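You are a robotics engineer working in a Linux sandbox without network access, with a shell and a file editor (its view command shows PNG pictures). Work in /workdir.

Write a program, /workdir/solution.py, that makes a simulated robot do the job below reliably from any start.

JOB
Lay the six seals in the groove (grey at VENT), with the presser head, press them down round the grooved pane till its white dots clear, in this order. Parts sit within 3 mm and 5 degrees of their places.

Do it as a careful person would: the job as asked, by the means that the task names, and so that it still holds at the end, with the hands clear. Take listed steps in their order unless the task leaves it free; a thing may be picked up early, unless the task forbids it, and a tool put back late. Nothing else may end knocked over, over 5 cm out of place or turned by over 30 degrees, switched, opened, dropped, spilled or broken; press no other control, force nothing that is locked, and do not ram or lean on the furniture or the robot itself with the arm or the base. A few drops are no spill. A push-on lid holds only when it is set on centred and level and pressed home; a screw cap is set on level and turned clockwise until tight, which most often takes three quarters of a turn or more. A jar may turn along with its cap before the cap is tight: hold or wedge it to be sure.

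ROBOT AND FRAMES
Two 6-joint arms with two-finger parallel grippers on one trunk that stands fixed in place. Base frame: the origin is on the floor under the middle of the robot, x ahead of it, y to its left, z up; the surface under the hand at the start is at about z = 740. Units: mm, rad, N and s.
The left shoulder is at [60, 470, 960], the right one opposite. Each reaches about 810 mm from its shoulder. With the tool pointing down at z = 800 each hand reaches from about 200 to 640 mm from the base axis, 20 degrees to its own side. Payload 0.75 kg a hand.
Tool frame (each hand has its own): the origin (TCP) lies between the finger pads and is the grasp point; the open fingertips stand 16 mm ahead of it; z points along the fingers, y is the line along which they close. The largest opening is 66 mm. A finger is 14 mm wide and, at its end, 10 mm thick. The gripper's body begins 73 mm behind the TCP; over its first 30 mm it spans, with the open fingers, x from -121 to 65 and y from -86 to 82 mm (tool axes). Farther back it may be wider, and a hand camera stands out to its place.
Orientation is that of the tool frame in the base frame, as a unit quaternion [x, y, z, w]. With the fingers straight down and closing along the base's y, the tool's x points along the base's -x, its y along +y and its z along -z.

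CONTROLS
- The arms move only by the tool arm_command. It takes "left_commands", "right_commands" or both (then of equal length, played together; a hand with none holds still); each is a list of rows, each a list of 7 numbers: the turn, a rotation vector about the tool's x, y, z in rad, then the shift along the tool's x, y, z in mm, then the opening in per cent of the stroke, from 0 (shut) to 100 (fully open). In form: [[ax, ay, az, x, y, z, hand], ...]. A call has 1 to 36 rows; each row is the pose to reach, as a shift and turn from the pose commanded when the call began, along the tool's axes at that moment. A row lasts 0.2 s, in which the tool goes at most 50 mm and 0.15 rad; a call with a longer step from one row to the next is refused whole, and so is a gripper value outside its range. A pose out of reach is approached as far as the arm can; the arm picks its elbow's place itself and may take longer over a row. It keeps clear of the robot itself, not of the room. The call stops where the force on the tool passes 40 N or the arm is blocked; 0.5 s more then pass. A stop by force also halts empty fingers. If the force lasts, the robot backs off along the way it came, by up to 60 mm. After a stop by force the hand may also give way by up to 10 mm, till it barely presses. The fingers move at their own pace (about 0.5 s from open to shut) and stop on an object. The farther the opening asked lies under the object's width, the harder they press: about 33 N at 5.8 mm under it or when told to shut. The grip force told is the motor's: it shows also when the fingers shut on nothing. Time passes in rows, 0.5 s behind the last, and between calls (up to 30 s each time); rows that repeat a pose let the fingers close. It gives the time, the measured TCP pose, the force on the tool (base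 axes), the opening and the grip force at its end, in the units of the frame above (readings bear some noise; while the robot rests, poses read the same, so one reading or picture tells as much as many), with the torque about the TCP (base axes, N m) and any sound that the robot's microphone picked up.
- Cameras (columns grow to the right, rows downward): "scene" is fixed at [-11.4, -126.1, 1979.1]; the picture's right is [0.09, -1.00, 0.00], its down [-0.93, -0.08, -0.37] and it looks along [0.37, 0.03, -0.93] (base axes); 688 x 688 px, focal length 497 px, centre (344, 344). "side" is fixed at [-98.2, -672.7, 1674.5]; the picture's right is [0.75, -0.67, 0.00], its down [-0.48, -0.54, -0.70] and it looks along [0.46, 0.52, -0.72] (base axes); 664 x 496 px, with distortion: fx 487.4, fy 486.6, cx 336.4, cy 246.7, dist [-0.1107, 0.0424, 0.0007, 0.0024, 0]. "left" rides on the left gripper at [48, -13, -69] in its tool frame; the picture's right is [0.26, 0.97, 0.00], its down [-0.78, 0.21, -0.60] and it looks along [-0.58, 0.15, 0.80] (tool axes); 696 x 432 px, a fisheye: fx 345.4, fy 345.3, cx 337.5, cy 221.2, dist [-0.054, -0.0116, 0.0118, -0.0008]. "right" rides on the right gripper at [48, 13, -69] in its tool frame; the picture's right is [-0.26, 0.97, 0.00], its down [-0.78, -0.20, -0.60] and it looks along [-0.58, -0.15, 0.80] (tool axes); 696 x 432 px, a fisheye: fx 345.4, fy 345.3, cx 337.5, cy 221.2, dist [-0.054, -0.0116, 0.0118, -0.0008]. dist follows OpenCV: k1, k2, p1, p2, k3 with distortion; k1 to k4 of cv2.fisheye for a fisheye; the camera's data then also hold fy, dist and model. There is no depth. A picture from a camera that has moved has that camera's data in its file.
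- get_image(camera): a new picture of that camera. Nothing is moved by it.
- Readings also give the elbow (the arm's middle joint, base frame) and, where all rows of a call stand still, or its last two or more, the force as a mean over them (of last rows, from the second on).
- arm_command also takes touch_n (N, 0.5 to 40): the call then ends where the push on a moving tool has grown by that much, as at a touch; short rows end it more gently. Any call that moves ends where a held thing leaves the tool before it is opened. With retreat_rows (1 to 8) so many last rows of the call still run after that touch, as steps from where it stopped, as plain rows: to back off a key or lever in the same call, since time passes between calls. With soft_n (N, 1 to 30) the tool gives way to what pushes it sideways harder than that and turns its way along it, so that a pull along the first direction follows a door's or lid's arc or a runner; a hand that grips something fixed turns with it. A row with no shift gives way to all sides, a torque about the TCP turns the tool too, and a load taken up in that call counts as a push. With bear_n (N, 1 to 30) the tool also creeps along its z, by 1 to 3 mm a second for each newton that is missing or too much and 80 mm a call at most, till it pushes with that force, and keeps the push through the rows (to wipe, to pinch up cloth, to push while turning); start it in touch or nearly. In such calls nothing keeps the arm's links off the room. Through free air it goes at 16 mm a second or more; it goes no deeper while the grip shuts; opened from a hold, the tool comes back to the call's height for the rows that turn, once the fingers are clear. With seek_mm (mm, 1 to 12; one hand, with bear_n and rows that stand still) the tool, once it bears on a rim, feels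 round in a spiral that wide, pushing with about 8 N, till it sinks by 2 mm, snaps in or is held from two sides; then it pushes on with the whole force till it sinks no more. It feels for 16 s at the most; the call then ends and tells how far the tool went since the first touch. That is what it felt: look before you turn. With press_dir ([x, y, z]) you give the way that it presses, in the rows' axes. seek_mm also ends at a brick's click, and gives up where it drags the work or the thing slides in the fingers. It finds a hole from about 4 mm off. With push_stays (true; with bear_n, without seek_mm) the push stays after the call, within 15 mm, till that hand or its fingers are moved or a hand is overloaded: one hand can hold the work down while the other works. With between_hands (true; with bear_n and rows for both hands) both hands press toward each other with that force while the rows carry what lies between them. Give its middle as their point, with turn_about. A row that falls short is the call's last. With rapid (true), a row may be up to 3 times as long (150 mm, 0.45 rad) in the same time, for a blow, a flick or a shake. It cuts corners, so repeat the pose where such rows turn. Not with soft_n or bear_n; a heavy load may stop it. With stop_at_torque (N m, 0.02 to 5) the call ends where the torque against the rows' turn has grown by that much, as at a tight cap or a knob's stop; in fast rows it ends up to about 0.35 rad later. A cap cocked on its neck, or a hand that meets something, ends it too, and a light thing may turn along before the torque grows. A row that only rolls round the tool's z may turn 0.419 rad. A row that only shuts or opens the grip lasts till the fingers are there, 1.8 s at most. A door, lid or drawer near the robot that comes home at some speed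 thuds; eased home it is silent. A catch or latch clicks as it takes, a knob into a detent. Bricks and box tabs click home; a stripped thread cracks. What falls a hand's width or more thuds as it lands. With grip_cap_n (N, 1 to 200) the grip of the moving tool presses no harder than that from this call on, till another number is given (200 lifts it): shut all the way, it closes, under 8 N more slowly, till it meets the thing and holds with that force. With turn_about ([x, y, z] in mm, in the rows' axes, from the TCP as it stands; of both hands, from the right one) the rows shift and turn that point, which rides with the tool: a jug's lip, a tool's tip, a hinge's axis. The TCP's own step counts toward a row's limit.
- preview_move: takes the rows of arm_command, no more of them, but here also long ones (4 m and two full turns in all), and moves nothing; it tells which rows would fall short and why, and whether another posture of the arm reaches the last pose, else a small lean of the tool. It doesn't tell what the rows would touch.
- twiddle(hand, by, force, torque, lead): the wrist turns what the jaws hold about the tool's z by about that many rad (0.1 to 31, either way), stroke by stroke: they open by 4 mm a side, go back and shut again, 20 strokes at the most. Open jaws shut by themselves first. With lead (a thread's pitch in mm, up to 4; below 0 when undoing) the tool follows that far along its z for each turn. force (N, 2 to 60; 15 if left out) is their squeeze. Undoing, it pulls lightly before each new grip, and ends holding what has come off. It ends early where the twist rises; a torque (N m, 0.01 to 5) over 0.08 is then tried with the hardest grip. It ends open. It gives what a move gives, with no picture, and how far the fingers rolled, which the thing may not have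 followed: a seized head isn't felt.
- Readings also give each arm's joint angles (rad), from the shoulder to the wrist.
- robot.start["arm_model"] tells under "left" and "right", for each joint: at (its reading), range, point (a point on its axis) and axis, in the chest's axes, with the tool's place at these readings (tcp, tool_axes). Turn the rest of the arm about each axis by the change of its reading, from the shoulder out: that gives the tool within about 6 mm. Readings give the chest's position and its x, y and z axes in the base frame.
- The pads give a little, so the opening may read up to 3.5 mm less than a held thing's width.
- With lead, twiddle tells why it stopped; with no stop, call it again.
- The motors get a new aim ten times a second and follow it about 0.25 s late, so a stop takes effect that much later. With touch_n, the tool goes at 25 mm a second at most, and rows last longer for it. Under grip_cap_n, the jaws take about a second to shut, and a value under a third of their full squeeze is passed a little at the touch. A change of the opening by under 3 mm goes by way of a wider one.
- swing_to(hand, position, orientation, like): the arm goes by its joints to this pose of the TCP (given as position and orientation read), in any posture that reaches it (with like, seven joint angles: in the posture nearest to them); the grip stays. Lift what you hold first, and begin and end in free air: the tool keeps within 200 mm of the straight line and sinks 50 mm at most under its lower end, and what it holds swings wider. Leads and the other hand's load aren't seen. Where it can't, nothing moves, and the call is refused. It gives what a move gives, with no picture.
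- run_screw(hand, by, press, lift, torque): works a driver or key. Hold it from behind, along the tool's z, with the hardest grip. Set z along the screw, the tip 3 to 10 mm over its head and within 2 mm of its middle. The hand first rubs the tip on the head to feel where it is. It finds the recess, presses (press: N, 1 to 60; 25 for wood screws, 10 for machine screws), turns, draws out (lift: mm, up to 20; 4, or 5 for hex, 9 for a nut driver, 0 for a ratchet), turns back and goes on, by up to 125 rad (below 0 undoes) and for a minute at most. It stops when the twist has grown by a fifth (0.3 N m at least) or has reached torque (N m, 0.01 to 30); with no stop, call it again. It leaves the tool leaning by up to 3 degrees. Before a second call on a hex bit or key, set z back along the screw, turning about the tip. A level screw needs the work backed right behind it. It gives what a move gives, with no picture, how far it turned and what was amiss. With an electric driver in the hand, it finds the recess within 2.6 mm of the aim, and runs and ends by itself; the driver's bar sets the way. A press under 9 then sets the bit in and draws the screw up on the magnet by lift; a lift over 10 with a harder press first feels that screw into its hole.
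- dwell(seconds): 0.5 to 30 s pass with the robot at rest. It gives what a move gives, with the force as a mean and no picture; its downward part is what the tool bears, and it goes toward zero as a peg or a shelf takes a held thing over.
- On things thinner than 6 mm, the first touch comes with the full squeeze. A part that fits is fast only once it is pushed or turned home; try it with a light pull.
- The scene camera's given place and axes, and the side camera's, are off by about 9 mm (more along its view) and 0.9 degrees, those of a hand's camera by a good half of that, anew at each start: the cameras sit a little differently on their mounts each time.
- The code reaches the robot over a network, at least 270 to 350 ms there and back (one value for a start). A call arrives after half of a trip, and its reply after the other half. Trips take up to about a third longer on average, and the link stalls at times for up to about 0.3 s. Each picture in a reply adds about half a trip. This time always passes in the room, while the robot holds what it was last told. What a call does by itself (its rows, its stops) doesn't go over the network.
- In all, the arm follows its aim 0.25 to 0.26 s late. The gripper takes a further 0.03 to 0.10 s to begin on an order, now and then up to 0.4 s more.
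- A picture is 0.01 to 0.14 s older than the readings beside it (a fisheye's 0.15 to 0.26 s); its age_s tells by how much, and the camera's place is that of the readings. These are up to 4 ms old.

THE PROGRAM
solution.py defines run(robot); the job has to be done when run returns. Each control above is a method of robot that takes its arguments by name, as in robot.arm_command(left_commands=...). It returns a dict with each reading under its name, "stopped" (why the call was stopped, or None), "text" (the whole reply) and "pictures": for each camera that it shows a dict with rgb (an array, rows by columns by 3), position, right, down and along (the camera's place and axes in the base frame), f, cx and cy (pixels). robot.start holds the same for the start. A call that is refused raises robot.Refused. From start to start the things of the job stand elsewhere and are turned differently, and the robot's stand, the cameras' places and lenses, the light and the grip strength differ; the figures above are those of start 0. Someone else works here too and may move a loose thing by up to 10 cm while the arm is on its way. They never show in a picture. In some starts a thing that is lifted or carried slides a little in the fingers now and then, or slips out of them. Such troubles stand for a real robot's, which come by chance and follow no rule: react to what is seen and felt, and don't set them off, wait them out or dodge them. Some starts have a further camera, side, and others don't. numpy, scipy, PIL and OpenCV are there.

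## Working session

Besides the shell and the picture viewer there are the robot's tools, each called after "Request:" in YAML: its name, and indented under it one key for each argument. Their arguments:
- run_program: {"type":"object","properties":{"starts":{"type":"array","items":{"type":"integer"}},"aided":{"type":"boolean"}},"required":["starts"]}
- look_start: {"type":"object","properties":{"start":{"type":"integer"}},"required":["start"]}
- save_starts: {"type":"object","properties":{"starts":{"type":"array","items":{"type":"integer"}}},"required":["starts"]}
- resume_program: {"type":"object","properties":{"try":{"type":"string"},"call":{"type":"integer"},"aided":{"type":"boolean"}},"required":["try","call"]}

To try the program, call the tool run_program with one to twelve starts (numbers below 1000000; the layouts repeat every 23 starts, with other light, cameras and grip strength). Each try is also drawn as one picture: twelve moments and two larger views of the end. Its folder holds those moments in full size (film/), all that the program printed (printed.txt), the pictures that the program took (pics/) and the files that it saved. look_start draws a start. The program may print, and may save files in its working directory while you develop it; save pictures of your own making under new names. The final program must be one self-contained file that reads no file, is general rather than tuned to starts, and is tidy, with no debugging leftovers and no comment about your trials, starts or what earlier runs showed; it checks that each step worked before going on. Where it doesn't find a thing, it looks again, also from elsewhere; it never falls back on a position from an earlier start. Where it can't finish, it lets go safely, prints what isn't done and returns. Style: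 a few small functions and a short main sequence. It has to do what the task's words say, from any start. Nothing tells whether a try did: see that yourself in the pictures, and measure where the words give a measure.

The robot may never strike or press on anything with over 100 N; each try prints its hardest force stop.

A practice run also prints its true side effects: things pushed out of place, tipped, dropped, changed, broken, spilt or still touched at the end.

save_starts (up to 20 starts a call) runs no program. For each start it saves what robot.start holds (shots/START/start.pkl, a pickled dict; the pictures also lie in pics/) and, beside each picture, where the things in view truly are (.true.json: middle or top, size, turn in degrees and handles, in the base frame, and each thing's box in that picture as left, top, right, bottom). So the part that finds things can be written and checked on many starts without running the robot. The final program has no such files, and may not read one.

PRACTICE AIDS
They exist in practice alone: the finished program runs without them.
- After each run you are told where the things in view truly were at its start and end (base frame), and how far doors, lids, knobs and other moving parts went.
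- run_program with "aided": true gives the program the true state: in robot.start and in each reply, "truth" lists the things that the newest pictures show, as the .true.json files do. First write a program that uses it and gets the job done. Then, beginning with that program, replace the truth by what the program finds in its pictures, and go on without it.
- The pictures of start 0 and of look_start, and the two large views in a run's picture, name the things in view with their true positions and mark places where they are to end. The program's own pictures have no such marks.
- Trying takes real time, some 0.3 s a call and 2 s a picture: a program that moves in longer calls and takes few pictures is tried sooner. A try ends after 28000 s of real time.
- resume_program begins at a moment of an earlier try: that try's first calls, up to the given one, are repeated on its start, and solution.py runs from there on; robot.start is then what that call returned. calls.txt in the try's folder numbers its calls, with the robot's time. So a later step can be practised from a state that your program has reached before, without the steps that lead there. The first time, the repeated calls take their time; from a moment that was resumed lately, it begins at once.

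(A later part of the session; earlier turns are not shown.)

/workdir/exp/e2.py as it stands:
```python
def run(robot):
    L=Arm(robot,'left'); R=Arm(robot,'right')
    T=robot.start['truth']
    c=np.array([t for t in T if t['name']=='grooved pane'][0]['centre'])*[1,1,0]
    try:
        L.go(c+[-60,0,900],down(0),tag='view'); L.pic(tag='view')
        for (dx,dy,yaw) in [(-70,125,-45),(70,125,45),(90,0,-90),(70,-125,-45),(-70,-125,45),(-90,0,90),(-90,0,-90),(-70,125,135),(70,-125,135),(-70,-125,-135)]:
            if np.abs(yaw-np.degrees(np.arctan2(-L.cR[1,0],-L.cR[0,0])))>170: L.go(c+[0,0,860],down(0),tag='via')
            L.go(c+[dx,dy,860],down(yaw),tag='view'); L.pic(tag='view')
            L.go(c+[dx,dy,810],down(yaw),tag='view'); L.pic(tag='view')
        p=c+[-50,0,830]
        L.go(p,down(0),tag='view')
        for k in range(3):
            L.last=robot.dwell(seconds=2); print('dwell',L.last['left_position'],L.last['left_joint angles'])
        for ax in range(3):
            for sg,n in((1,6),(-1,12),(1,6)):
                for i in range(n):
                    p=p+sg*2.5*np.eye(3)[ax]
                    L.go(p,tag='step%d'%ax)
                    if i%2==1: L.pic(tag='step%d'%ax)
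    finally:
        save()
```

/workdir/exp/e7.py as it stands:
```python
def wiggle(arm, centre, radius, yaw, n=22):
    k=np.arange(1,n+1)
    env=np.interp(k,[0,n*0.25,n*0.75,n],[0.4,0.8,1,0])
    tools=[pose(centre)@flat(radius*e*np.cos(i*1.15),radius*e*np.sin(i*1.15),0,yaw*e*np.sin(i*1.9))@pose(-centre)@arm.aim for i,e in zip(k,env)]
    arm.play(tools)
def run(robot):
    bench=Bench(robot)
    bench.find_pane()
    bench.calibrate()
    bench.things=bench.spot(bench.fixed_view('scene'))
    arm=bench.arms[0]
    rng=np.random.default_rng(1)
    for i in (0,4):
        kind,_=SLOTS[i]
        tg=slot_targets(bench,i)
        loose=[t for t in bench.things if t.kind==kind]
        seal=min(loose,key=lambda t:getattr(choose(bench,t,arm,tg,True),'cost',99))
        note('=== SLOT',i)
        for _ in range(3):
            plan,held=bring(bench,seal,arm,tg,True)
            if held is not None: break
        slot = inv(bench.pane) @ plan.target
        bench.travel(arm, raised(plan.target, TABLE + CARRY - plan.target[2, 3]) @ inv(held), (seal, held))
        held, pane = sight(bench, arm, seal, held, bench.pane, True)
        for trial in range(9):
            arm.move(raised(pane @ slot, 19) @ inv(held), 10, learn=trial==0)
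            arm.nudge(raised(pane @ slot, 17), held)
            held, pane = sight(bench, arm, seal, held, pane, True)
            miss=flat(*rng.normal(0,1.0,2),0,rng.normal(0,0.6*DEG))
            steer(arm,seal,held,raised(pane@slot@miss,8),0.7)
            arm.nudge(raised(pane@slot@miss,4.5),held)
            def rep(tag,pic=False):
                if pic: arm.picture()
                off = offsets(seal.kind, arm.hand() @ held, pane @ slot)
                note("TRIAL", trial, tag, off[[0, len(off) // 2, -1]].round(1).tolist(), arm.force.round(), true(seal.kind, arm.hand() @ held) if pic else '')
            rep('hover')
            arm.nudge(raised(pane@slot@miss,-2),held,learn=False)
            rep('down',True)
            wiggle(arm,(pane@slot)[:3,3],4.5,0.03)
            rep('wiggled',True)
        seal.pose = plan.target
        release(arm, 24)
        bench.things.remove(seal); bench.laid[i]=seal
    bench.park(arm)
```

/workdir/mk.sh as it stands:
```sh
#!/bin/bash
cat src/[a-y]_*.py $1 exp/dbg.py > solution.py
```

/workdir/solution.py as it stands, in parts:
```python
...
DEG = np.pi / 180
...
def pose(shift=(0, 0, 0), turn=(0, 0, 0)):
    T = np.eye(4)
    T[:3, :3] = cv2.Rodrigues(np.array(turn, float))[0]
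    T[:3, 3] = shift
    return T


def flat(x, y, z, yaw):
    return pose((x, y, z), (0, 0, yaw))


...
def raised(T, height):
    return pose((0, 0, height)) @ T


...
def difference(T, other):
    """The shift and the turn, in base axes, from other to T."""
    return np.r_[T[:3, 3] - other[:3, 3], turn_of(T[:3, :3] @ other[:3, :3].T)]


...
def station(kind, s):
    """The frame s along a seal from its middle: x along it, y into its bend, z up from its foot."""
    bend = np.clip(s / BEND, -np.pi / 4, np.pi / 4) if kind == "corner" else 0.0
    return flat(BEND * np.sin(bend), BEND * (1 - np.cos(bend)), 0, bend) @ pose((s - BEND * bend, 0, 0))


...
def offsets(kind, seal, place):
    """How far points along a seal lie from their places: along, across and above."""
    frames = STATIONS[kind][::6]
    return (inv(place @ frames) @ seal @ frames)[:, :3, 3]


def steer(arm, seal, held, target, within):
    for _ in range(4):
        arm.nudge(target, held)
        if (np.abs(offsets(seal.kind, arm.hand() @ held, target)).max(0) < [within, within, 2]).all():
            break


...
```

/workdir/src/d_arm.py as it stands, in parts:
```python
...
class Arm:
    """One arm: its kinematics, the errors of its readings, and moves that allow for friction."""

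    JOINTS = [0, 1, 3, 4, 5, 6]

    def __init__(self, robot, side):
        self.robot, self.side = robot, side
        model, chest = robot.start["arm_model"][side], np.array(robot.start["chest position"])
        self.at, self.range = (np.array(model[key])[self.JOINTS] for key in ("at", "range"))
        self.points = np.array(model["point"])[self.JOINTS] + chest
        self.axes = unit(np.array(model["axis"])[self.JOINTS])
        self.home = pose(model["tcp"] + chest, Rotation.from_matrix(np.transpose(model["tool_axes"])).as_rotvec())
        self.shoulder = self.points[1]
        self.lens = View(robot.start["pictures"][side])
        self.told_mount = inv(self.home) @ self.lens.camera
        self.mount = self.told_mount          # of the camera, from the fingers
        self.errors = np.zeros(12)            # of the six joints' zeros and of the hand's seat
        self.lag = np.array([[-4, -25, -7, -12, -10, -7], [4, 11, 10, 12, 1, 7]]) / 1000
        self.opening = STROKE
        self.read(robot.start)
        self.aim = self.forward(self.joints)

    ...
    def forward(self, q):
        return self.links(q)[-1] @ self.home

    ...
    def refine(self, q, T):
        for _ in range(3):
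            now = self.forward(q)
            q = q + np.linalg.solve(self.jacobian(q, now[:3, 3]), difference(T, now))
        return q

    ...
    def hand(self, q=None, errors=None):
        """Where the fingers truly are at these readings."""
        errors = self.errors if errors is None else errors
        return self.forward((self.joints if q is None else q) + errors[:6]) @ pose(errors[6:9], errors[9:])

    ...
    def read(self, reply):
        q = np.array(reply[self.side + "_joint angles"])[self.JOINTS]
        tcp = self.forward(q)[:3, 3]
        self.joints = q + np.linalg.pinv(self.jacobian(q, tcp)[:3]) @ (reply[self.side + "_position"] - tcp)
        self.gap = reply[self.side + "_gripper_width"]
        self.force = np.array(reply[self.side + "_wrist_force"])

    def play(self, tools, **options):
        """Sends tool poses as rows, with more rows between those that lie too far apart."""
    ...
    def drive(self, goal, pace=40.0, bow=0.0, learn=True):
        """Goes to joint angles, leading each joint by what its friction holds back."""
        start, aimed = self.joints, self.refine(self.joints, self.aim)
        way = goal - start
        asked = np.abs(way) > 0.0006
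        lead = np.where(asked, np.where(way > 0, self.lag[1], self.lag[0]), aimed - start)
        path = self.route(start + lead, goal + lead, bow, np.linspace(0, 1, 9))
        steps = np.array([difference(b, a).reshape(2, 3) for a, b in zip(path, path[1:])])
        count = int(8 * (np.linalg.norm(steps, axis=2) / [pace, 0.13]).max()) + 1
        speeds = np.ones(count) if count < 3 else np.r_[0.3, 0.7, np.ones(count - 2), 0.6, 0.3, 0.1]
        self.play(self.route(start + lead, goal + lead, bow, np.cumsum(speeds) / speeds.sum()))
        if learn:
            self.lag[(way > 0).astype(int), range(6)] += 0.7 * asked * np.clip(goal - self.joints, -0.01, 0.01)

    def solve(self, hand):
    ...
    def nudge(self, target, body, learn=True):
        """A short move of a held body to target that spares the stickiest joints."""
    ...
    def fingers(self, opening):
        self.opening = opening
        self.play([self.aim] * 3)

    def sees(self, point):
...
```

```bash
cd /workdir; grep -E "TRIAL|held|SLOT|PLAN|STOP|SOUND|gripped" runs/011_start14/out.txt | cut -c1-200
```

```text
#33 t95  === SLOT 0
#36 t108  PLAN corner left 0.00 [-0.  0. 24.] lean 0.00 36 [514. 463. 766.]
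#44 t121  gripped 11.80 [0.29 1.16 0.54]
#49 t134 [v13] held 0.86 67 [ 3.11 -0.17 -0.04] [0.06 0.15 5.41]
#52 t138 [v15] held 0.95 74 [ 0.03 -0.    0.01] [0.16 0.06 0.09]
#57 t145  TRIAL 0 hover [[-0.9, 0.5, 6.2], [-0.3, 1.1, 5.4], [0.6, 1.1, 5.0]] [-10.   0.   2.] 
#59 t146  TRIAL 0 down [[-0.1, -0.3, 1.1], [-0.1, 0.3, 0.4], [0.3, 0.7, 0.2]] [-12.  -0.   8.] TRUE [507.0, 443.0, 774.0] yaw -45.0 tilt 1 z [766.0, 782.0]
#61 t152  TRIAL 0 wiggled [[-0.4, -1.4, 0.7], [-1.2, -0.6, -0.1], [-1.2, 0.5, -0.2]] [-6. -0. 12.] TRUE [508.0, 443.0, 774.0] yaw -46.0 tilt 1 z [766.0, 782.0]
#64 t155 [v17] held 0.96 76 [-0.37 -0.08 -0.54] [-0.04  0.6  -0.31]
#69 t162  TRIAL 1 hover [[-3.6, -0.1, 4.9], [-2.5, 2.8, 4.7], [0.4, 4.1, 4.7]] [-7.  2.  6.] 
#71 t163  TRIAL 1 down [[-3.4, -1.0, 4.5], [-3.1, 1.6, 4.1], [-1.0, 3.4, 3.9]] [-17.  -1.  14.] TRUE [508.0, 440.0, 778.0] yaw -46.0 tilt 3 z [769.0, 787.0]
#73 t169  TRIAL 1 wiggled [[-2.1, -2.5, 1.9], [-3.7, -1.1, 1.5], [-3.6, 1.1, 1.1]] [-6.  0. 13.] TRUE [510.0, 441.0, 776.0] yaw -48.0 tilt 2 z [767.0, 786.0]
#76 t172 [v19] held 0.94 74 [ 1.11  0.09 -0.67] [-0.42  1.09  1.19]
#81 t179  TRIAL 2 hover [[-1.0, 0.4, 5.5], [-0.3, 1.3, 4.5], [0.8, 1.5, 4.4]] [-12.   1.   3.] 
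#83 t180  TRIAL 2 down [[-0.6, -1.3, 2.0], [-1.3, -0.5, 1.0], [-1.3, 0.7, 0.2]] [ 2.  2. 10.] TRUE [507.0, 443.0, 774.0] yaw -45.0 tilt 1 z [766.0, 783.0]
#85 t186  TRIAL 2 wiggled [[-0.6, -1.2, 1.5], [-1.2, -0.4, 0.5], [-1.1, 0.6, -0.2]] [ 4.  1. 10.] TRUE [507.0, 443.0, 774.0] yaw -45.0 tilt 0 z [766.0, 782.0]
#88 t189 [v21] held 0.96 75 [-0.16 -0.07 -0.37] [ 0.08  0.34 -0.54]
#91 t193  TRIAL 3 hover [[0.8, -0.8, 4.8], [0.1, -0.9, 4.7], [-0.4, -0.4, 4.7]] [-13.   1.   3.] 
#93 t194  TRIAL 3 down [[0.1, -1.5, 1.2], [-0.9, -1.0, 0.8], [-1.3, 0.1, 0.1]] [5. 1. 7.] TRUE [507.0, 443.0, 774.0] yaw -46.0 tilt 1 z [766.0, 782.0]
#95 t200  TRIAL 3 wiggled [[0.3, -1.4, 0.3], [-0.7, -1.0, -0.0], [-1.2, 0.0, -0.6]] [ 5.  1. 11.] TRUE [507.0, 443.0, 774.0] yaw -45.0 tilt 0 z [766.0, 782.0]
#98 t203 [v23] held 0.92 70 [-0.17 -0.09 -0.44] [-0.14  0.5  -0.8 ]
#102 t209  TRIAL 4 hover [[-1.5, -0.1, 6.1], [-1.4, 0.6, 5.8], [-0.6, 1.0, 5.7]] [-12.   1.   4.] 
#104 t210  TRIAL 4 down [[-1.1, -2.3, 3.2], [-2.5, -1.2, 2.5], [-2.7, 0.7, 1.7]] [ 4. -1. 12.] TRUE [509.0, 442.0, 776.0] yaw -47.0 tilt 2 z [767.0, 786.0]
#106 t216  TRIAL 4 wiggled [[-0.6, -1.7, 0.5], [-1.8, -1.1, 0.1], [-2.1, 0.1, -0.7]] [-2. -1. 10.] TRUE [509.0, 443.0, 775.0] yaw -47.0 tilt 3 z [764.0, 786.0]
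#109 t219 [v25] held 0.91 70 [1.31 0.19 2.77] [ 0.17 -1.53  1.51]
#114 t226  TRIAL 5 hover [[0.2, 1.4, 3.7], [1.0, 0.7, 4.1], [1.1, -0.5, 4.5]] [-13.   0.   2.] 
#116 t227  TRIAL 5 down [[-0.1, -0.1, -0.2], [-0.2, -0.1, 0.1], [-0.3, -0.0, -0.1]] [-1.  1.  7.] TRUE [508.0, 443.0, 774.0] yaw -46.0 tilt 1 z [765.0, 783.0]
#118 t233  TRIAL 5 wiggled [[-0.1, -0.2, -1.2], [-0.3, -0.4, -0.8], [-0.6, -0.4, -0.9]] [-7.  0.  7.] TRUE [508.0, 443.0, 774.0] yaw -46.0 tilt 0 z [766.0, 782.0]
#121 t236 [v27] held 0.95 73 [ 0.21  0.05 -0.51] [0.08 0.81 0.23]
#125 t243  TRIAL 6 hover [[-0.5, -0.5, 5.7], [-0.7, -0.0, 5.3], [-0.5, 0.5, 5.2]] [0. 0. 3.] 
#127 t244  TRIAL 6 down [[-0.5, -0.2, 1.0], [-0.6, 0.0, 0.6], [-0.5, 0.2, 0.5]] [-0.  1.  9.] TRUE [507.0, 443.0, 774.0] yaw -46.0 tilt 1 z [766.0, 782.0]
#129 t250  TRIAL 6 wiggled [[-0.6, -1.0, 0.0], [-1.2, -0.4, -0.2], [-1.1, 0.5, -0.2]] [-9.  2.  8.] TRUE [508.0, 443.0, 774.0] yaw -46.0 tilt 0 z [766.0, 782.0]
#132 t253 [v29] held 0.94 72 [-0.31 -0.03 -0.63] [ 0.11  0.85 -0.12]
#137 t260  TRIAL 7 hover [[-0.7, 0.2, 4.8], [-0.2, 1.1, 4.7], [0.9, 1.4, 4.8]] [-10.   0.   3.] 
#139 t262  TRIAL 7 down [[-0.3, -1.4, 1.0], [-0.8, -0.0, 0.7], [-0.3, 1.3, 0.5]] [-0. -1.  6.] TRUE [507.0, 443.0, 774.0] yaw -45.0 tilt 1 z [766.0, 783.0]
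#141 t268  TRIAL 7 wiggled [[-0.1, -1.3, 0.6], [-0.6, -0.3, 0.2], [-0.4, 1.0, -0.1]] [-6.  0.  7.] TRUE [507.0, 443.0, 774.0] yaw -45.0 tilt 0 z [766.0, 782.0]
#144 t270 [v31] held 0.94 72 [ 0.08  0.01 -0.36] [ 0.16  0.6  -0.22]
#147 t275  TRIAL 8 hover [[-1.1, -3.0, 6.7], [-3.0, -1.6, 6.4], [-3.3, 0.9, 6.2]] [ 3. -0.  5.] 
#149 t276  TRIAL 8 down [[-0.6, -2.8, 2.5], [-2.3, -1.5, 2.3], [-2.7, 0.7, 2.4]] [-15.  -1.  12.] TRUE [509.0, 443.0, 776.0] yaw -46.0 tilt 2 z [767.0, 786.0]
#151 t282  TRIAL 8 wiggled [[-1.3, -2.3, 0.0], [-3.0, -1.5, -0.0], [-3.4, 0.3, 0.7]] [-10.  -0.  14.] TRUE [509.0, 442.0, 775.0] yaw -47.0 tilt 4 z [764.0, 786.0]
#153 t287  === SLOT 4
#158 t302  PLAN straight right 3.32 [-0.  0. 24.] lean 0.00 36 [291.   3. 740.]
#164 t313  gripped 10.90 [-0.11  0.03  0.15]
#167 t318 [v35] held 1.00 51 [0.39 0.21 0.32] [-0.01 -0.85 -0.02]
#176 t346  PLAN straight left 0.32 [-8.  0. 24.] lean 0.00 36 [535. 339. 766.]
#184 t358  gripped 10.90 [ 0.52 -2.45  3.46]
#187 t365 [v38] held 1.00 47 [-0.04 -0.03 -0.76] [ 0.36  1.82 -0.09]
#190 t369 [v40] held 1.00 49 [ 0.02 -0.11 -0.68] [ 0.08 -0.05  0.02]
#194 t374  TRIAL 0 hover [[-0.6, 0.4, 8.1], [-0.6, 0.7, 8.1], [-0.6, 1.1, 8.2]] [-5.  2.  9.] 
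#196 t376  TRIAL 0 down [[-0.7, -1.6, 5.5], [-0.7, -1.7, 5.5], [-0.7, -1.9, 5.5]] [-18.   6.  17.] TRUE [539.0, 331.0, 781.0] yaw 90.0 tilt 9 z [765.0, 797.0]
#198 t382  TRIAL 0 wiggled [[-0.3, -1.4, -1.7], [-0.3, -1.2, -1.6], [-0.3, -1.1, -1.5]] [-7.  2.  5.] TRUE [539.0, 332.0, 775.0] yaw 90.0 tilt 2 z [766.0, 784.0]
#201 t385 [v42] held 1.00 47 [-0.76  0.25 -1.67] [ 0.1   0.05 -0.25]
#206 t392  TRIAL 1 hover [[1.4, -0.6, 6.3], [1.4, -0.8, 6.1], [1.4, -1.1, 5.9]] [-2.  2.  5.] 
#208 t393  TRIAL 1 down [[1.7, -0.8, 3.2], [1.7, -1.2, 3.0], [1.7, -1.6, 2.8]] [-7.  1. 12.] TRUE [541.0, 332.0, 780.0] yaw 89.0 tilt 5 z [768.0, 793.0]
#210 t399  TRIAL 1 wiggled [[1.4, 0.7, -1.7], [1.4, 0.5, -1.8], [1.4, 0.3, -1.9]] [-10.   2.   7.] TRUE [539.0, 332.0, 776.0] yaw 89.0 tilt 2 z [766.0, 786.0]
#213 t403 [v44] held 1.00 47 [ 0.08  0.08 -0.2 ] [ 0.   -0.8   0.12]
#217 t408  TRIAL 2 hover [[2.3, 0.1, 4.8], [2.2, 0.9, 4.9], [2.2, 1.6, 4.9]] [ 4. -2.  5.] 
#219 t409  TRIAL 2 down [[2.5, 0.5, -1.0], [2.5, 1.1, -1.0], [2.5, 1.7, -0.9]] [ 1. -1.  6.] TRUE [538.0, 333.0, 776.0] yaw 91.0 tilt 2 z [766.0, 786.0]
#221 t415  TRIAL 2 wiggled [[2.3, -0.1, -1.5], [2.3, 0.0, -1.4], [2.3, 0.2, -1.4]] [ 3. -2. 10.] TRUE [539.0, 333.0, 776.0] yaw 90.0 tilt 2 z [766.0, 786.0]
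#224 t419 [v46] held 1.00 47 [-0.03 -0.   -0.25] [ 0.02 -0.81  0.08]
#226 t422  TRIAL 3 hover [[-0.1, -2.0, 3.8], [-0.1, -2.0, 4.4], [-0.1, -2.0, 5.1]] [ 2. -1.  5.] 
#228 t424  TRIAL 3 down [[0.2, -1.8, 0.9], [0.2, -2.1, 1.6], [0.2, -2.4, 2.3]] [-4.  2.  9.] TRUE [541.0, 331.0, 778.0] yaw 89.0 tilt 1 z [769.0, 786.0]
#230 t429  TRIAL 3 wiggled [[0.0, -0.1, -4.5], [0.0, 0.0, -3.8], [0.0, 0.1, -3.1]] [ 2. -0.  8.] TRUE [539.0, 331.0, 774.0] yaw 90.0 tilt 0 z [766.0, 782.0]
#233 t433 [v48] held 1.00 44 [-0.22  0.07 -1.26] [ 0.35  2.16 -0.15]
#236 t437  TRIAL 4 hover [[-0.3, -1.2, 6.4], [-0.3, -1.7, 5.5], [-0.3, -2.1, 4.6]] [-14.   5.   2.] 
#238 t439  TRIAL 4 down [[-1.1, -3.0, 2.7], [-1.1, -3.4, 1.8], [-1.1, -3.9, 0.8]] [ 3. -1.  7.] TRUE [542.0, 330.0, 778.0] yaw 89.0 tilt 0 z [770.0, 786.0]
#240 t445  TRIAL 4 wiggled [[-1.3, -3.2, 2.2], [-1.3, -3.8, 1.4], [-1.3, -4.3, 0.6]] [-8.  3.  9.] TRUE [542.0, 330.0, 778.0] yaw 89.0 tilt 0 z [770.0, 785.0]
#243 t448 [v50] held 1.00 45 [ 0.23 -0.4  -2.05] [ 0.2  -2.17  0.63]
#248 t455  TRIAL 5 hover [[-0.3, -1.1, 4.1], [-0.3, -1.0, 5.1], [-0.3, -0.9, 6.2]] [-14.   4.   2.] 
#250 t456  TRIAL 5 down [[0.0, -2.0, 1.4], [0.0, -2.0, 2.3], [0.0, -2.1, 3.2]] [ 4. -1. 14.] TRUE [540.0, 331.0, 776.0] yaw 90.0 tilt 0 z [768.0, 784.0]
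#252 t462  TRIAL 5 wiggled [[-0.2, -0.8, -1.2], [-0.3, -1.0, -0.5], [-0.3, -1.2, 0.3]] [-11.   2.   9.] TRUE [539.0, 331.0, 774.0] yaw 90.0 tilt 0 z [766.0, 782.0]
#255 t465 [v52] held 1.00 44 [-0.22  0.1   0.15] [-0.02  0.33 -0.09]
#260 t472  TRIAL 6 hover [[-0.6, 0.0, 5.6], [-0.6, -0.0, 5.2], [-0.6, -0.1, 4.8]] [-8.  2.  3.] 
#262 t474  TRIAL 6 down [[-0.9, 0.9, 0.2], [-0.9, 0.5, -0.1], [-0.9, 0.2, -0.5]] [-6.  1.  6.] TRUE [538.0, 330.0, 774.0] yaw 90.0 tilt 1 z [766.0, 782.0]
#264 t479  TRIAL 6 wiggled [[-1.0, -0.1, -0.8], [-1.0, -0.3, -1.1], [-1.0, -0.4, -1.5]] [-5.  2. 10.] TRUE [539.0, 330.0, 774.0] yaw 90.0 tilt 1 z [766.0, 782.0]
#267 t483 [v54] held 1.00 47 [ 0.01  0.02 -0.01] [-0.01 -1.8   0.15]
#272 t490  TRIAL 7 hover [[1.1, 0.2, 4.5], [1.0, 0.2, 5.2], [1.0, 0.2, 5.9]] [-14.   2.   2.] 
#274 t491  TRIAL 7 down [[0.3, -1.2, 0.8], [0.3, -0.7, 1.5], [0.3, -0.2, 2.1]] [3. 0. 8.] TRUE [539.0, 331.0, 776.0] yaw 91.0 tilt 1 z [767.0, 784.0]
#276 t497  TRIAL 7 wiggled [[0.4, -0.9, -1.3], [0.4, -0.4, -0.7], [0.4, 0.0, -0.2]] [ 5. -2. 11.] TRUE [539.0, 331.0, 774.0] yaw 91.0 tilt 0 z [766.0, 782.0]
#279 t500 [v56] held 1.00 47 [-0.02  0.1   0.35] [-0.04  0.55  0.01]
#284 t507  TRIAL 8 hover [[-1.7, -0.8, 6.5], [-1.7, -0.8, 6.1], [-1.7, -0.9, 5.8]] [-5.  2.  4.] 
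#286 t508  TRIAL 8 down [[-3.2, 0.6, 1.6], [-3.2, -0.0, 1.1], [-3.2, -0.6, 0.7]] [-7.  4.  7.] TRUE [539.0, 328.0, 776.0] yaw 90.0 tilt 2 z [766.0, 786.0]
#288 t514  TRIAL 8 wiggled [[-3.3, 0.1, 1.0], [-3.3, -0.6, 0.6], [-3.3, -1.3, 0.3]] [1. 1. 9.] TRUE [539.0, 327.0, 776.0] yaw 90.0 tilt 2 z [766.0, 786.0]
```

```bash
cd /workdir && awk '/SLOT 4/,/TRIAL 0 wig/' runs/011_start14/out.txt | cut -c1-220
```

```text
#153 t287  === SLOT 4
#155 t295     drive l [ 29. 757. 988.] bow 0 err [-0.3 -1.2 -1.5] [-0.5 -0.6 -0. ] way [-1690  -726   444    27   225 -2495] dq [ -8   3   2  10   4 -11] lag [  4 -34   2 -17  -1   9] F [ 0 12  2] w 23.90
#157 t302     drive r [ 334. -129.  866.] bow 0 err [0.4 1.6 2.1] [ 0.9 -0.4 -0.3] way [1779  609 -376  -25 -240  207] dq [  0  -8   6   5 -13   3] lag [  2  19 -10  -3   3   3] F [-6 -9  0] w 66.00
#158 t302  spot [('straight', array([ 372., -108.,  740.]), 108)]
#158 t302 [v33] measure straight 1.00 84 [-1.87 -2.78 -0.06  0.    0.    0.09] [ 370.13 -110.78  739.94] TRUE [368.0, -118.0, 748.0] yaw 45.0 tilt 0 z [740.0, 755.0]
#158 t302  PLAN straight right 3.32 [-0.  0. 24.] lean 0.00 36 [291.   3. 740.]
#159 t306     drive r [ 368. -107.  794.] bow 0 err [-2.6  3.7 -1.4] [ 0.1  0.1 -0.3] way [ -34  237 -151   -1  -68 -128] dq [ 8  6 -6  3  1 12] lag [-1 10 -2 -5 -4 -1] F [ -9 -10   3] w 66.00
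#160 t306 [v34] measure straight 1.00 76 [-1.4   0.   -0.35 -0.   -0.   -0.  ] [ 368.73 -110.78  739.59] TRUE [368.0, -118.0, 748.0] yaw 45.0 tilt 0 z [740.0, 755.0]
#161 t308     drive r [ 369. -109.  789.] bow 0.00 err [0.3 1.6 0.3] [ 0.2 -0.3  0.1] way [ -5   4  13  -4 -17  -8] dq [ 2  0 -2 -2 -4  3] lag [-2 12  7 -2  0  1] F [3 3 3] w 36.00
#162 t309     drive r [ 368. -111.  788.] bow 0.00 err [-1.1  0.2 -1.1] [-0.1 -0.   0.1] way [-2  0  2  2  4 -3] dq [ 3  1  2 -2 -3  3] lag [-4 10  4  0  9  0] F [0 0 2] w 36.00
#163 t311     drive r [ 368. -110.  764.] bow 0.00 err [-0.3  0.3  0.5] [-0.  -0.1  0.2] way [ -3  51   2   2 -54  -3] dq [ 2 -1  0 -2  0  0] lag [-4 13  4  1 -2  1] F [-2 -2  3] w 36.00
#164 t313  gripped 10.90 [-0.11  0.03  0.15]
#165 t315     drive r [ 368. -111.  834.] bow 0.00 err [-0.6 -0.6  2. ] [-0.   0.2  0. ] way [   0 -129  -28    0  157    0] dq [-1 -4  0  2  6 -2] lag [ -3 -29  -4  -1   2   3] F [-1 -2 -7] w 10.90
#166 t318     drive r [292.   2. 831.] bow 0 err [ 0.9 -0.4 -1. ] [-0.2 -0.  -0.6] way [ 258  174 -315   -4  136 -523] dq [-1  3 -3 -2  3 10] lag [ 3  9 -1  0  1 -9] F [ -7 -15   1] w 10.90
#167 t318 [v35] held 1.00 51 [0.39 0.21 0.32] [-0.01 -0.85 -0.02]
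#168 t321     drive r [292.   4. 774.] bow 0.00 err [0.6 1.  1.9] [ 0.2 -0.3  0.2] way [   4  105   12   -5 -106   -3] dq [ 1 -3  0 -4 -2 -1] lag [ 2 13  5  3  0 -5] F [0 0 3] w 10.90
#169 t323     drive r [293.   3. 764.] bow 0.00 err [ 1.3 -0.6  1.6] [-0.1 -0.2 -0.3] way [ -1  22   1   4 -17   1] dq [-2 -3 -1 -4  4  5] lag [-2 15  6  4 -4 -1] F [ -5 -10   5] w 10.90
#171 t327     drive r [292.   1. 810.] bow 0.00 err [-0.1 -1.2 -1.5] [-0.3  0.1 -0.1] way [  0 -86 -16   1 102  -1] dq [-1  3  0 -1  3  1] lag [ -2 -33  -2   2  -1  -7] F [-1 -1 -7] w 24.70
#173 t336     drive r [ 244. -692.  986.] bow 0 err [-0.2  1.4 -4.2] [ 1.2 -0.9 -0. ] way [-2001  -987   841    13   122   439] dq [-14   4  11  26  -8 -21] lag [ 10 -34  -6 -25  10  25] F [ 7 -7  1] w 24.70
#175 t346     drive l [295. -31. 856.] bow 0 err [ 3.8  4.  -7.5] [ 1.  -0.7  0.4] way [ 2825   990 -1049   -12    48  2721] dq [ -2   8  10 -20  -7   9] lag [  1   4 -14  16   7  -2] F [-9 18  0] w 65.50
#176 t346  spot [('straight', array([297.,   3., 740.]), 108)]
#176 t346 [v36] measure straight 1.00 84 [-0.72 -1.54  0.77  0.    0.    0.02] [296.28   1.46 740.77] TRUE [295.0, -4.0, 748.0] yaw 89.0 tilt 0 z [740.0, 755.0]
#176 t346  PLAN straight left 0.32 [-8.  0. 24.] lean 0.00 36 [535. 339. 766.]
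#177 t349     drive l [299.  -5. 793.] bow 0 err [ 3.2  1.9 -3.5] [ 1.2 -1.3 -0.2] way [ -29   -8  226   20 -226  -57] dq [  4  11  -9 -33   7  15] lag [ -3 -44  11  19 -10 -10] F [  7 -18  -5] w 65.50
#178 t349 [v37] measure straight 1.00 84 [-0.62 -0.25  0.68 -0.   -0.    0.  ] [295.66   1.21 741.44] TRUE [295.0, -4.0, 748.0] yaw 89.0 tilt 0 z [740.0, 755.0]
#179 t351     drive l [299.  -5. 791.] bow 0.00 err [ 3.8  1.9 -0.4] [ 0.5 -1.1 -0.5] way [ -2  -7  20  31 -28 -11] dq [  0   0   1 -23  -2   2] lag [ -1 -40   8  17  -6  -4] F [  4 -11  -5] w 35.60
#180 t352     drive l [299.  -6. 793.] bow 0.00 err [3.9 0.5 2.5] [ 0.4 -0.9 -0.3] way [ 0  0 -1 23  2 -2] dq [ -1  -1  -8 -19   7   2] lag [ -1 -40  -3  20  -2  -6] F [-2  2 -7] w 35.60
#181 t353     drive l [298.  -6. 790.] bow 0.00 err [ 2.3  0.9 -1.2] [ 0.3 -0.6 -0.2] way [ 1  1  8 19 -7 -2] dq [ -1   3  -1 -12  -2   2] lag [ 0  4  9 20 -5 -7] F [ 1 -3  4] w 35.60
#182 t356     drive l [296.  -5. 763.] bow 0.00 err [ 0.1  1.6 -1.6] [ 0.4 -0.  -0.2] way [  1  44   7  12 -50  -2] dq [ 0  3  1 -4  3 -1] lag [ 0  2  8 19 -9 -5] F [ 1 -2  4] w 35.60
#183 t357     drive l [295.  -7. 765.] bow 0.00 err [-0.   0.1  0.4] [0.  0.1 0.3] way [ 0 -3 -1  4 -3  1] dq [-1  0 -1  2  2  4] lag [  0 -40  -5  16 -10  -4] F [ 2 -5 -7] w 35.60
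#184 t358  gripped 10.90 [ 0.52 -2.45  3.46]
#185 t361     drive l [296.  -9. 833.] bow 0.00 err [-0.1  0.4 -1.7] [ 0.1 -0.2  0.1] way [   0 -108  -35    0  143    1] dq [ 1  1  4 -3 -5  4] lag [  0 -41  -9  14   5  -7] F [ 0  0 -7] w 10.90
#186 t365     drive l [537. 324. 838.] bow 0 err [ 1.5 -4.5  2.9] [-0.9 -0.3  0.1] way [-831 -116  209   12  -85 -830] dq [ 3 -2 -6 15 -1 -3] lag [ -4 -39  15   1  -8  -3] F [16 -6 -4] w 10.90
#187 t365 [v38] held 1.00 47 [-0.04 -0.03 -0.76] [ 0.36  1.82 -0.09]
#187 t365 [v39] pane 0.97 85 [ 0.04  0.15 -0.52 -0.    0.   -0.  ]
#188 t368     drive l [534. 328. 811.] bow 0.00 err [-1.3 -0.3  0.8] [-0.4 -0.  -0.2] way [  8  51   6 -44 -33  24] dq [ -2  -6   9   8  -5 -10] lag [ 2  9  4 -5 -3  4] F [1 0 3] w 10.90
#189 t369     drive l [536. 328. 809.] bow 0.00 err [ 0.7 -0.4  0.1] [ 0.1 -0.1 -0. ] way [-1  9 -7 -1  0  4] dq [ 1  1 -3 -3  0  2] lag [-5  6 -5  0 -3 -1] F [-14   4   2] w 10.90
#190 t369 [v40] held 1.00 49 [ 0.02 -0.11 -0.68] [ 0.08 -0.05  0.02]
#190 t369 [v41] pane 1.00 68 [-1.47  0.36 -0.07 -0.    0.   -0.  ]
#191 t371     drive l [536. 327. 803.] bow 0.00 err [ 2.3 -0.8  3.8] [-0.2 -0.5 -0.2] way [  1  15  11   0 -18   4] dq [ 0 -5 -4  0  0 -3] lag [ 2 12 11  0 -5  3] F [5 0 6] w 10.90
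#192 t372     drive l [535. 327. 799.] bow 0.00 err [ 1.3 -0.6 -0.1] [-0.1 -0.3 -0.2] way [ 0  4  7  0 -3  3] dq [ 0  1 -1  0 -5 -4] lag [ 1  9 11  0  1  5] F [-3  1  3] w 11.00
#193 t373     drive l [534. 328. 799.] bow 0.00 err [-0.  -0.1  0.5] [ 0.1 -0.  -0. ] way [ 0 -2  3  0  4  4] dq [ 1 -1 -1 -2  2  1] lag [  0 -39  11   2   2   3] F [16 -4 -5] w 10.90
#194 t374     drive l [533. 328. 799.] bow 0.00 err [-0.5 -0.1  3.7] [-0.  -0.2  0.2] way [ 0  8  1  0 -8  0] dq [  1 -10   4  -1   3   5] lag [ 0 19  7  2 -3 -2] F [-5  2  9] w 10.90
#194 t374  TRIAL 0 hover [[-0.6, 0.4, 8.1], [-0.6, 0.7, 8.1], [-0.6, 1.1, 8.2]] [-5.  2.  9.] 
#195 t376     drive l [536. 328. 796.] bow 0.00 err [ 1.9 -0.3  7.6] [-0.1 -0.3 -0.3] way [ -1  22  -2   0 -16  -4] dq [ -1 -11  -8   0  14  -6] lag [  0  28   2   2 -17   2] F [-18   6  17] w 10.90
#196 t376  TRIAL 0 down [[-0.7, -1.6, 5.5], [-0.7, -1.7, 5.5], [-0.7, -1.9, 5.5]] [-18.   6.  17.] TRUE [539.0, 331.0, 781.0] yaw 90.0 tilt 9 z [765.0, 797.0]
#198 t382  TRIAL 0 wiggled [[-0.3, -1.4, -1.7], [-0.3, -1.2, -1.6], [-0.3, -1.1, -1.5]] [-7.  2.  5.] TRUE [539.0, 332.0, 775.0] yaw 90.0 tilt 2 z [766.0, 784.0]
```

```bash
cd /workdir && cat > t_lag.py <<'E'
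import re,sys,numpy as np
rows=[]
for l in open(sys.argv[1]):
    if 'drive' in l:
        c=int(l.split()[0][1:]); g=re.findall(r'\[([^\]]*)\]',l); a=[np.array(x.split(),float) for x in g]
        rows.append((c,a[0],a[3],a[4],a[5]))
lo,hi=int(sys.argv[2]),int(sys.argv[3]); zmin=float(sys.argv[4])
for j in range(6):
    d=sorted((r[4][j]+r[2][j]+r[3][j],r[2][j]+r[3][j]) for r in rows if lo<=r[0]<=hi and r[1][2]>=zmin and abs(r[2]).max()<30)
    print('J%d'%(j+1),' '.join('%d:%d'%x for x in d))
E
python3 t_lag.py runs/011_start14/out.txt 49 150 794; python3 t_lag.py runs/011_start14/out.txt 200 288 795
```

```text
J1 -10:-5 -8:-3 -7:-5 -7:-4 -7:0 -6:-4 -6:-3 -6:-2 -5:-2 -5:-2 -5:-1 -4:-1 -4:0 -4:0 -3:0 -3:0 -2:0 0:-1 0:0 1:0 1:0 1:2 1:2 2:-1 2:3 2:3 3:0 3:1 3:1 3:1 3:2 4:4 4:4 5:0 5:0 5:5 6:4
J2 -41:-6 -40:-10 -40:-5 -40:-2 -40:-2 -37:-7 -37:-6 -37:-5 -36:-1 -34:-2 -34:-2 -33:-1 -33:0 -32:-2 -32:-1 6:0 10:1 11:-1 11:1 11:2 11:2 13:6 14:0 14:2 14:5 14:5 14:9 15:1 15:6 15:7 16:6 18:8 23:12 32:24 33:24 35:29 42:34
J3 -12:-10 -11:-7 -9:-4 -8:-5 -8:-2 -8:-1 -7:-3 -7:-2 -7:-1 -6:-3 -6:-2 -6:0 -5:-2 -5:-1 -4:2 -2:0 4:-2 7:0 7:1 8:5 8:6 9:2 10:0 10:0 10:0 11:3 12:0 12:2 12:4 12:5 15:6 16:0 16:2 17:9 19:2 19:4 19:6
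J4 -11:-6 -10:-5 -10:-4 -9:-5 -9:-2 -9:-2 -9:-2 -8:-7 -8:-6 -8:-5 -8:-3 -8:-2 -8:-1 -8:1 -8:1 -7:-3 -7:-1 -7:0 -7:1 -6:-2 -6:0 -5:0 -5:1 -5:3 -4:0 -4:1 -4:3 -4:4 -4:5 -3:0 -3:1 -3:3 -3:4 -2:6 -1:6 2:4 7:10
J5 -33:-25 -26:-16 -19:-13 -18:-12 -18:-12 -17:-4 -16:-11 -15:-6 -14:-12 -13:-10 -12:-8 -12:-4 -11:-8 -11:-6 -11:-5 -10:-6 -10:-4 -8:-3 -8:-1 -8:0 -8:1 -7:0 -6:0 -4:-2 -1:3 -1:5 0:4 1:-1 1:-1 1:2 1:3 2:0 2:2 2:4 4:-1 4:1 11:13
J6 -11:-7 -10:-11 -10:-7 -8:-7 -8:-5 -7:-7 -7:-7 -6:-5 -5:-5 -5:-5 -4:-7 -4:-4 -4:0 -3:-7 -3:-2 -3:-2 -1:-3 1:-1 4:1 5:0 5:3 6:0 6:0 6:3 7:4 7:5 8:-1 8:0 8:5 9:4 10:0 10:7 10:7 12:5 14:12 15:7 23:18
J1 -6:-5 -6:-5 -6:-4 -6:-2 -6:-2 -6:-1 -6:-1 -5:-4 -5:-2 -5:0 -4:-1 -4:-1 -4:0 -4:1 -3:-1 -2:-1 0:0 2:0 2:0 3:2 4:2 6:3 8:5
J2 -44:-5 -42:-3 -42:-2 -41:-3 -41:0 -40:0 -39:-2 -38:-3 9:2 11:1 11:4 12:4 13:2 13:4 14:7 15:5 15:14 16:11 17:8 22:14 25:17 32:22 37:28
J3 -21:-9 -18:-10 -16:-11 -10:-5 -10:-4 -8:-7 -8:-6 -3:-1 7:0 8:-2 9:0 9:0 10:1 11:0 11:4 12:6 12:6 13:1 14:-1 14:5 14:6 20:13 22:7
J4 -8:-8 -5:-5 -4:-3 -4:-1 -3:-3 -3:0 -3:0 -2:-2 -2:-1 -2:0 -2:0 -1:-2 0:-2 0:0 2:-2 2:0 2:1 2:3 2:4 3:2 6:1 8:8 12:14
J5 -25:-22 -23:-16 -18:-10 -17:-11 -17:-9 -17:-7 -16:-12 -15:-5 -14:-13 -14:0 -13:-9 -10:-2 -9:-6 -8:-2 -8:0 -8:0 -7:-6 -7:-3 -7:0 -6:-1 4:8 8:-3 18:11
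J6 -11:-9 -11:-3 -11:-3 -10:-7 -9:0 -8:-7 -8:-5 -8:0 -6:0 -5:-10 -5:-5 -5:-4 -4:-5 -4:-1 -1:-2 4:0 4:2 4:2 6:0 7:9 8:4 8:7 15:9
```

```bash
cd /workdir && cat > t_lag.py <<'E'
import re,sys,numpy as np,glob
np.set_printoptions(precision=1,suppress=True,linewidth=200)
def load(f,side):
    rows=[]
    for l in open(f):
        if 'drive '+side in l:
            c=int(l.split()[0][1:]); g=re.findall(r'\[([^\]]*)\]',l); a=[np.array(x.split(),float) for x in g]
            rows.append((c,a[0],a[3],a[4],a[5],a[1]))
    return rows
for f in sys.argv[1:]:
  for side in 'lr':
    R=load(f,side); out=[]
    for j in range(6):
        w=[];same=[]
        prev=None
        for c,p,way,dq,lag,err in R:
            if np.abs(way).max()>200: prev=None
            if err[2]>2.5: continue
            mv=way[j]+dq[j]
            if abs(mv)>=2 and mv*way[j]>0:
                if prev is not None:
                    if np.sign(mv)!=prev[0]: w.append(np.sign(mv)*(lag[j]-prev[1])/2)
                    else: same.append(lag[j]-prev[1])
                prev=(np.sign(mv),lag[j])
        out.append('J%d w %.1f+-%.1f (%d) same %.1f'%(j+1,np.mean(w) if w else 0,np.std(w) if w else 0,len(w),np.std(same) if same else 0))
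    print(f,side,' | '.join(out))
E
python3 t_lag.py runs/011_start14/out.txt runs/010_start14/out.txt
```

```text
runs/011_start14/out.txt l J1 w 2.0+-0.9 (26) same 1.5 | J2 w 21.8+-2.3 (57) same 2.7 | J3 w 5.8+-1.9 (44) same 4.2 | J4 w 1.5+-1.3 (16) same 3.4 | J5 w 2.8+-2.4 (55) same 4.6 | J6 w 2.1+-2.0 (38) same 5.8
runs/011_start14/out.txt r J1 w 2.0+-0.0 (1) same 0.0 | J2 w 22.5+-1.5 (2) same 1.1 | J3 w 3.8+-0.6 (4) same 1.5 | J4 w 0.0+-0.0 (0) same 0.0 | J5 w 1.3+-0.6 (3) same 3.4 | J6 w 2.0+-0.0 (1) same 1.6
runs/010_start14/out.txt l J1 w 2.6+-0.7 (7) same 0.5 | J2 w 20.1+-1.4 (9) same 3.4 | J3 w 5.3+-1.6 (5) same 3.1 | J4 w 6.0+-0.0 (1) same 4.5 | J5 w 2.5+-1.6 (8) same 4.3 | J6 w 2.4+-2.8 (14) same 6.9
runs/010_start14/out.txt r J1 w 0.0+-0.0 (0) same 0.0 | J2 w 0.0+-0.0 (0) same 0.0 | J3 w 0.0+-0.0 (0) same 0.0 | J4 w 0.0+-0.0 (0) same 0.0 | J5 w 0.0+-0.0 (0) same 0.0 | J6 w 0.0+-0.0 (0) same 0.0
```

```bash
cd /workdir && python3 - <<'E'
s=open('src/d_arm.py').read()
s=s.replace('''    JOINTS = [0, 1, 3, 4, 5, 6]
''','''    JOINTS = [0, 1, 3, 4, 5, 6]
    FRICTION = np.array([2.5, 21, 6.5, 2.5, 3.5, 3.5]) / 1000     # a moving joint trails its aim by this
''')
s=s.replace('''        self.lag = np.array([[-4, -25, -7, -12, -10, -7], [4, 11, 10, 12, 1, 7]]) / 1000
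''','''        self.sag = np.array([0, -0.01, 0, 0, 0, 0])    # how far the aim must lie off to bear the arm's weight
''')
s=s.replace('''        start, aimed = self.joints, self.refine(self.joints, self.aim)
        way = goal - start
        asked = np.abs(way) > 0.0006
        lead = np.where(asked, np.where(way > 0, self.lag[1], self.lag[0]), aimed - start)
''','''        start = self.joints
        way = np.sign(goal - start) * (np.abs(goal - start) > 0.0008)
        lead = self.sag + way * self.FRICTION
''')
s=s.replace('''            self.lag[(way > 0).astype(int), range(6)] += 0.7 * asked * np.clip(goal - self.joints, -0.01, 0.01)
''','''            self.sag += np.where(goal > self.joints, 1, -1) * np.interp(np.abs(goal - self.joints), [0, 0.005, 0.03], [0, 0.002, 0.025])
''')
s=s.replace('''        self.opening = opening
        self.play([self.aim] * 3)
''','''        self.opening = opening
        self.play([self.forward(self.joints + self.sag)] * 3)
''')
open('src/d_arm.py','w').write(s)
s=open('exp/e7.py').read()
s=s.replace("for i in (0,4):","for i in (0,1,4):").replace("range(9)","range(9 if i!=1 else 1)")
s=s.replace("miss=flat(*rng.normal(0,1.0,2),0,rng.normal(0,0.6*DEG))","miss=station(kind,rng.choice([-2,2])*(trial<8 and i!=1))@flat(0,rng.normal(0,0.7),0,rng.normal(0,0.4*DEG))")
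s=s.replace("""            steer(arm,seal,held,raised(pane@slot@miss,8),0.7)
            arm.nudge(raised(pane@slot@miss,4.5),held)
""","""            steer(arm,seal,held,raised(pane@slot@(miss if i!=4 else np.eye(4)),18),0.7)
            steer(arm,seal,held,raised(pane@slot@miss,8),0.7)
""")
s=s.replace("""            wiggle(arm,(pane@slot)[:3,3],4.5,0.03)
            rep('wiggled',True)
""","""            for k in range(3):
                d=difference(pane@slot,arm.hand()@held); c=(pane@slot)[:3,3]
                arm.play([pose(c)@flat(*np.clip(2*d[:2],-6,6),0,np.clip(d[5],-0.03,0.03))@pose(-c)@arm.aim])
                wiggle(arm,(pane@slot)[:3,3],4.5,0.02,12)
                rep('pushed',True)
                off = offsets(seal.kind, arm.hand() @ held, pane @ slot)
                if abs(off[:,0].mean())<1 and np.abs(off[:,1]).max()<1.5: break
            if trial<8 and i!=1: arm.drive(arm.joints,learn=False)
""")
open('exp/e7.py','w').write(s)
E
./mk.sh exp/e7.py; python3 -m py_compile solution.py
```

```text
(no output)
```

Request:
run_program:
  starts: [14]
  aided: true

```text
start 14: the program ran to its end; ended at 669 s after 425 calls; force stops 1, the hardest at 40 N; side effects: seal side is still touched; picture: runs/012_start14/film.png
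truly, at the start (base frame, mm): corner seal middle [526.0, 65.0, 748.0], turned -21.0 degrees; corner seal middle [499.0, 647.0, 748.0], turned 158.0 degrees; corner seal middle [444.0, 507.0, 748.0], turned -26.0 degrees; corner seal middle [354.0, 121.0, 748.0], turned 55.0 degrees; straight seal middle [368.0, -118.0, 748.0], turned 45.0 degrees; vent seal middle [367.0, 634.0, 748.0], turned 116.0 degrees; presser head middle [473.0, -44.0, 769.0], turned 119.0 degrees; grooved pane middle [449.0, 331.0, 766.0], turned -90.0 degrees; seal leaflet middle [797.0, 331.0, 873.0], turned -90.0 degrees
truly, at the end (base frame, mm): corner seal middle [526.0, 65.0, 748.0], turned -21.0 degrees; corner seal middle [506.0, 217.0, 774.0], turned -136.0 degrees; corner seal middle [444.0, 507.0, 748.0], turned -26.0 degrees; corner seal middle [501.0, 442.0, 778.0], turned -33.0 degrees; straight seal middle [538.0, 334.0, 776.0], turned 90.0 degrees; vent seal middle [367.0, 634.0, 748.0], turned 116.0 degrees; presser head middle [473.0, -44.0, 769.0], turned 119.0 degrees; grooved pane middle [449.0, 331.0, 766.0], turned -90.0 degrees; seal leaflet middle [797.0, 331.0, 873.0], turned -90.0 degrees
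Traceback (most recent call last):
  File "solution.py", line 1191, in run
    try: _run(Spy(robot))
         ~~~~^^^^^^^^^^^^
  File "solution.py", line 1144, in run
    wiggle(arm,(pane@slot)[:3,3],4.5,0.02,12)
    ~~~~~~^^^^^^^^^^^^^^^^^^^^^^^^^^^^^^^^^^^
  File "solution.py", line 1107, in wiggle
    arm.play(tools)
    ~~~~~~~~^^^^^^^
  File "solution.py", line 440, in play
    raise Trouble(reply["stopped"])
<run_path>.Trouble: stopped in row 4 (left hand): the force on the tool passed its limit at 40 N (the readings are from after the stop); the commanded pose is now the measured one
```

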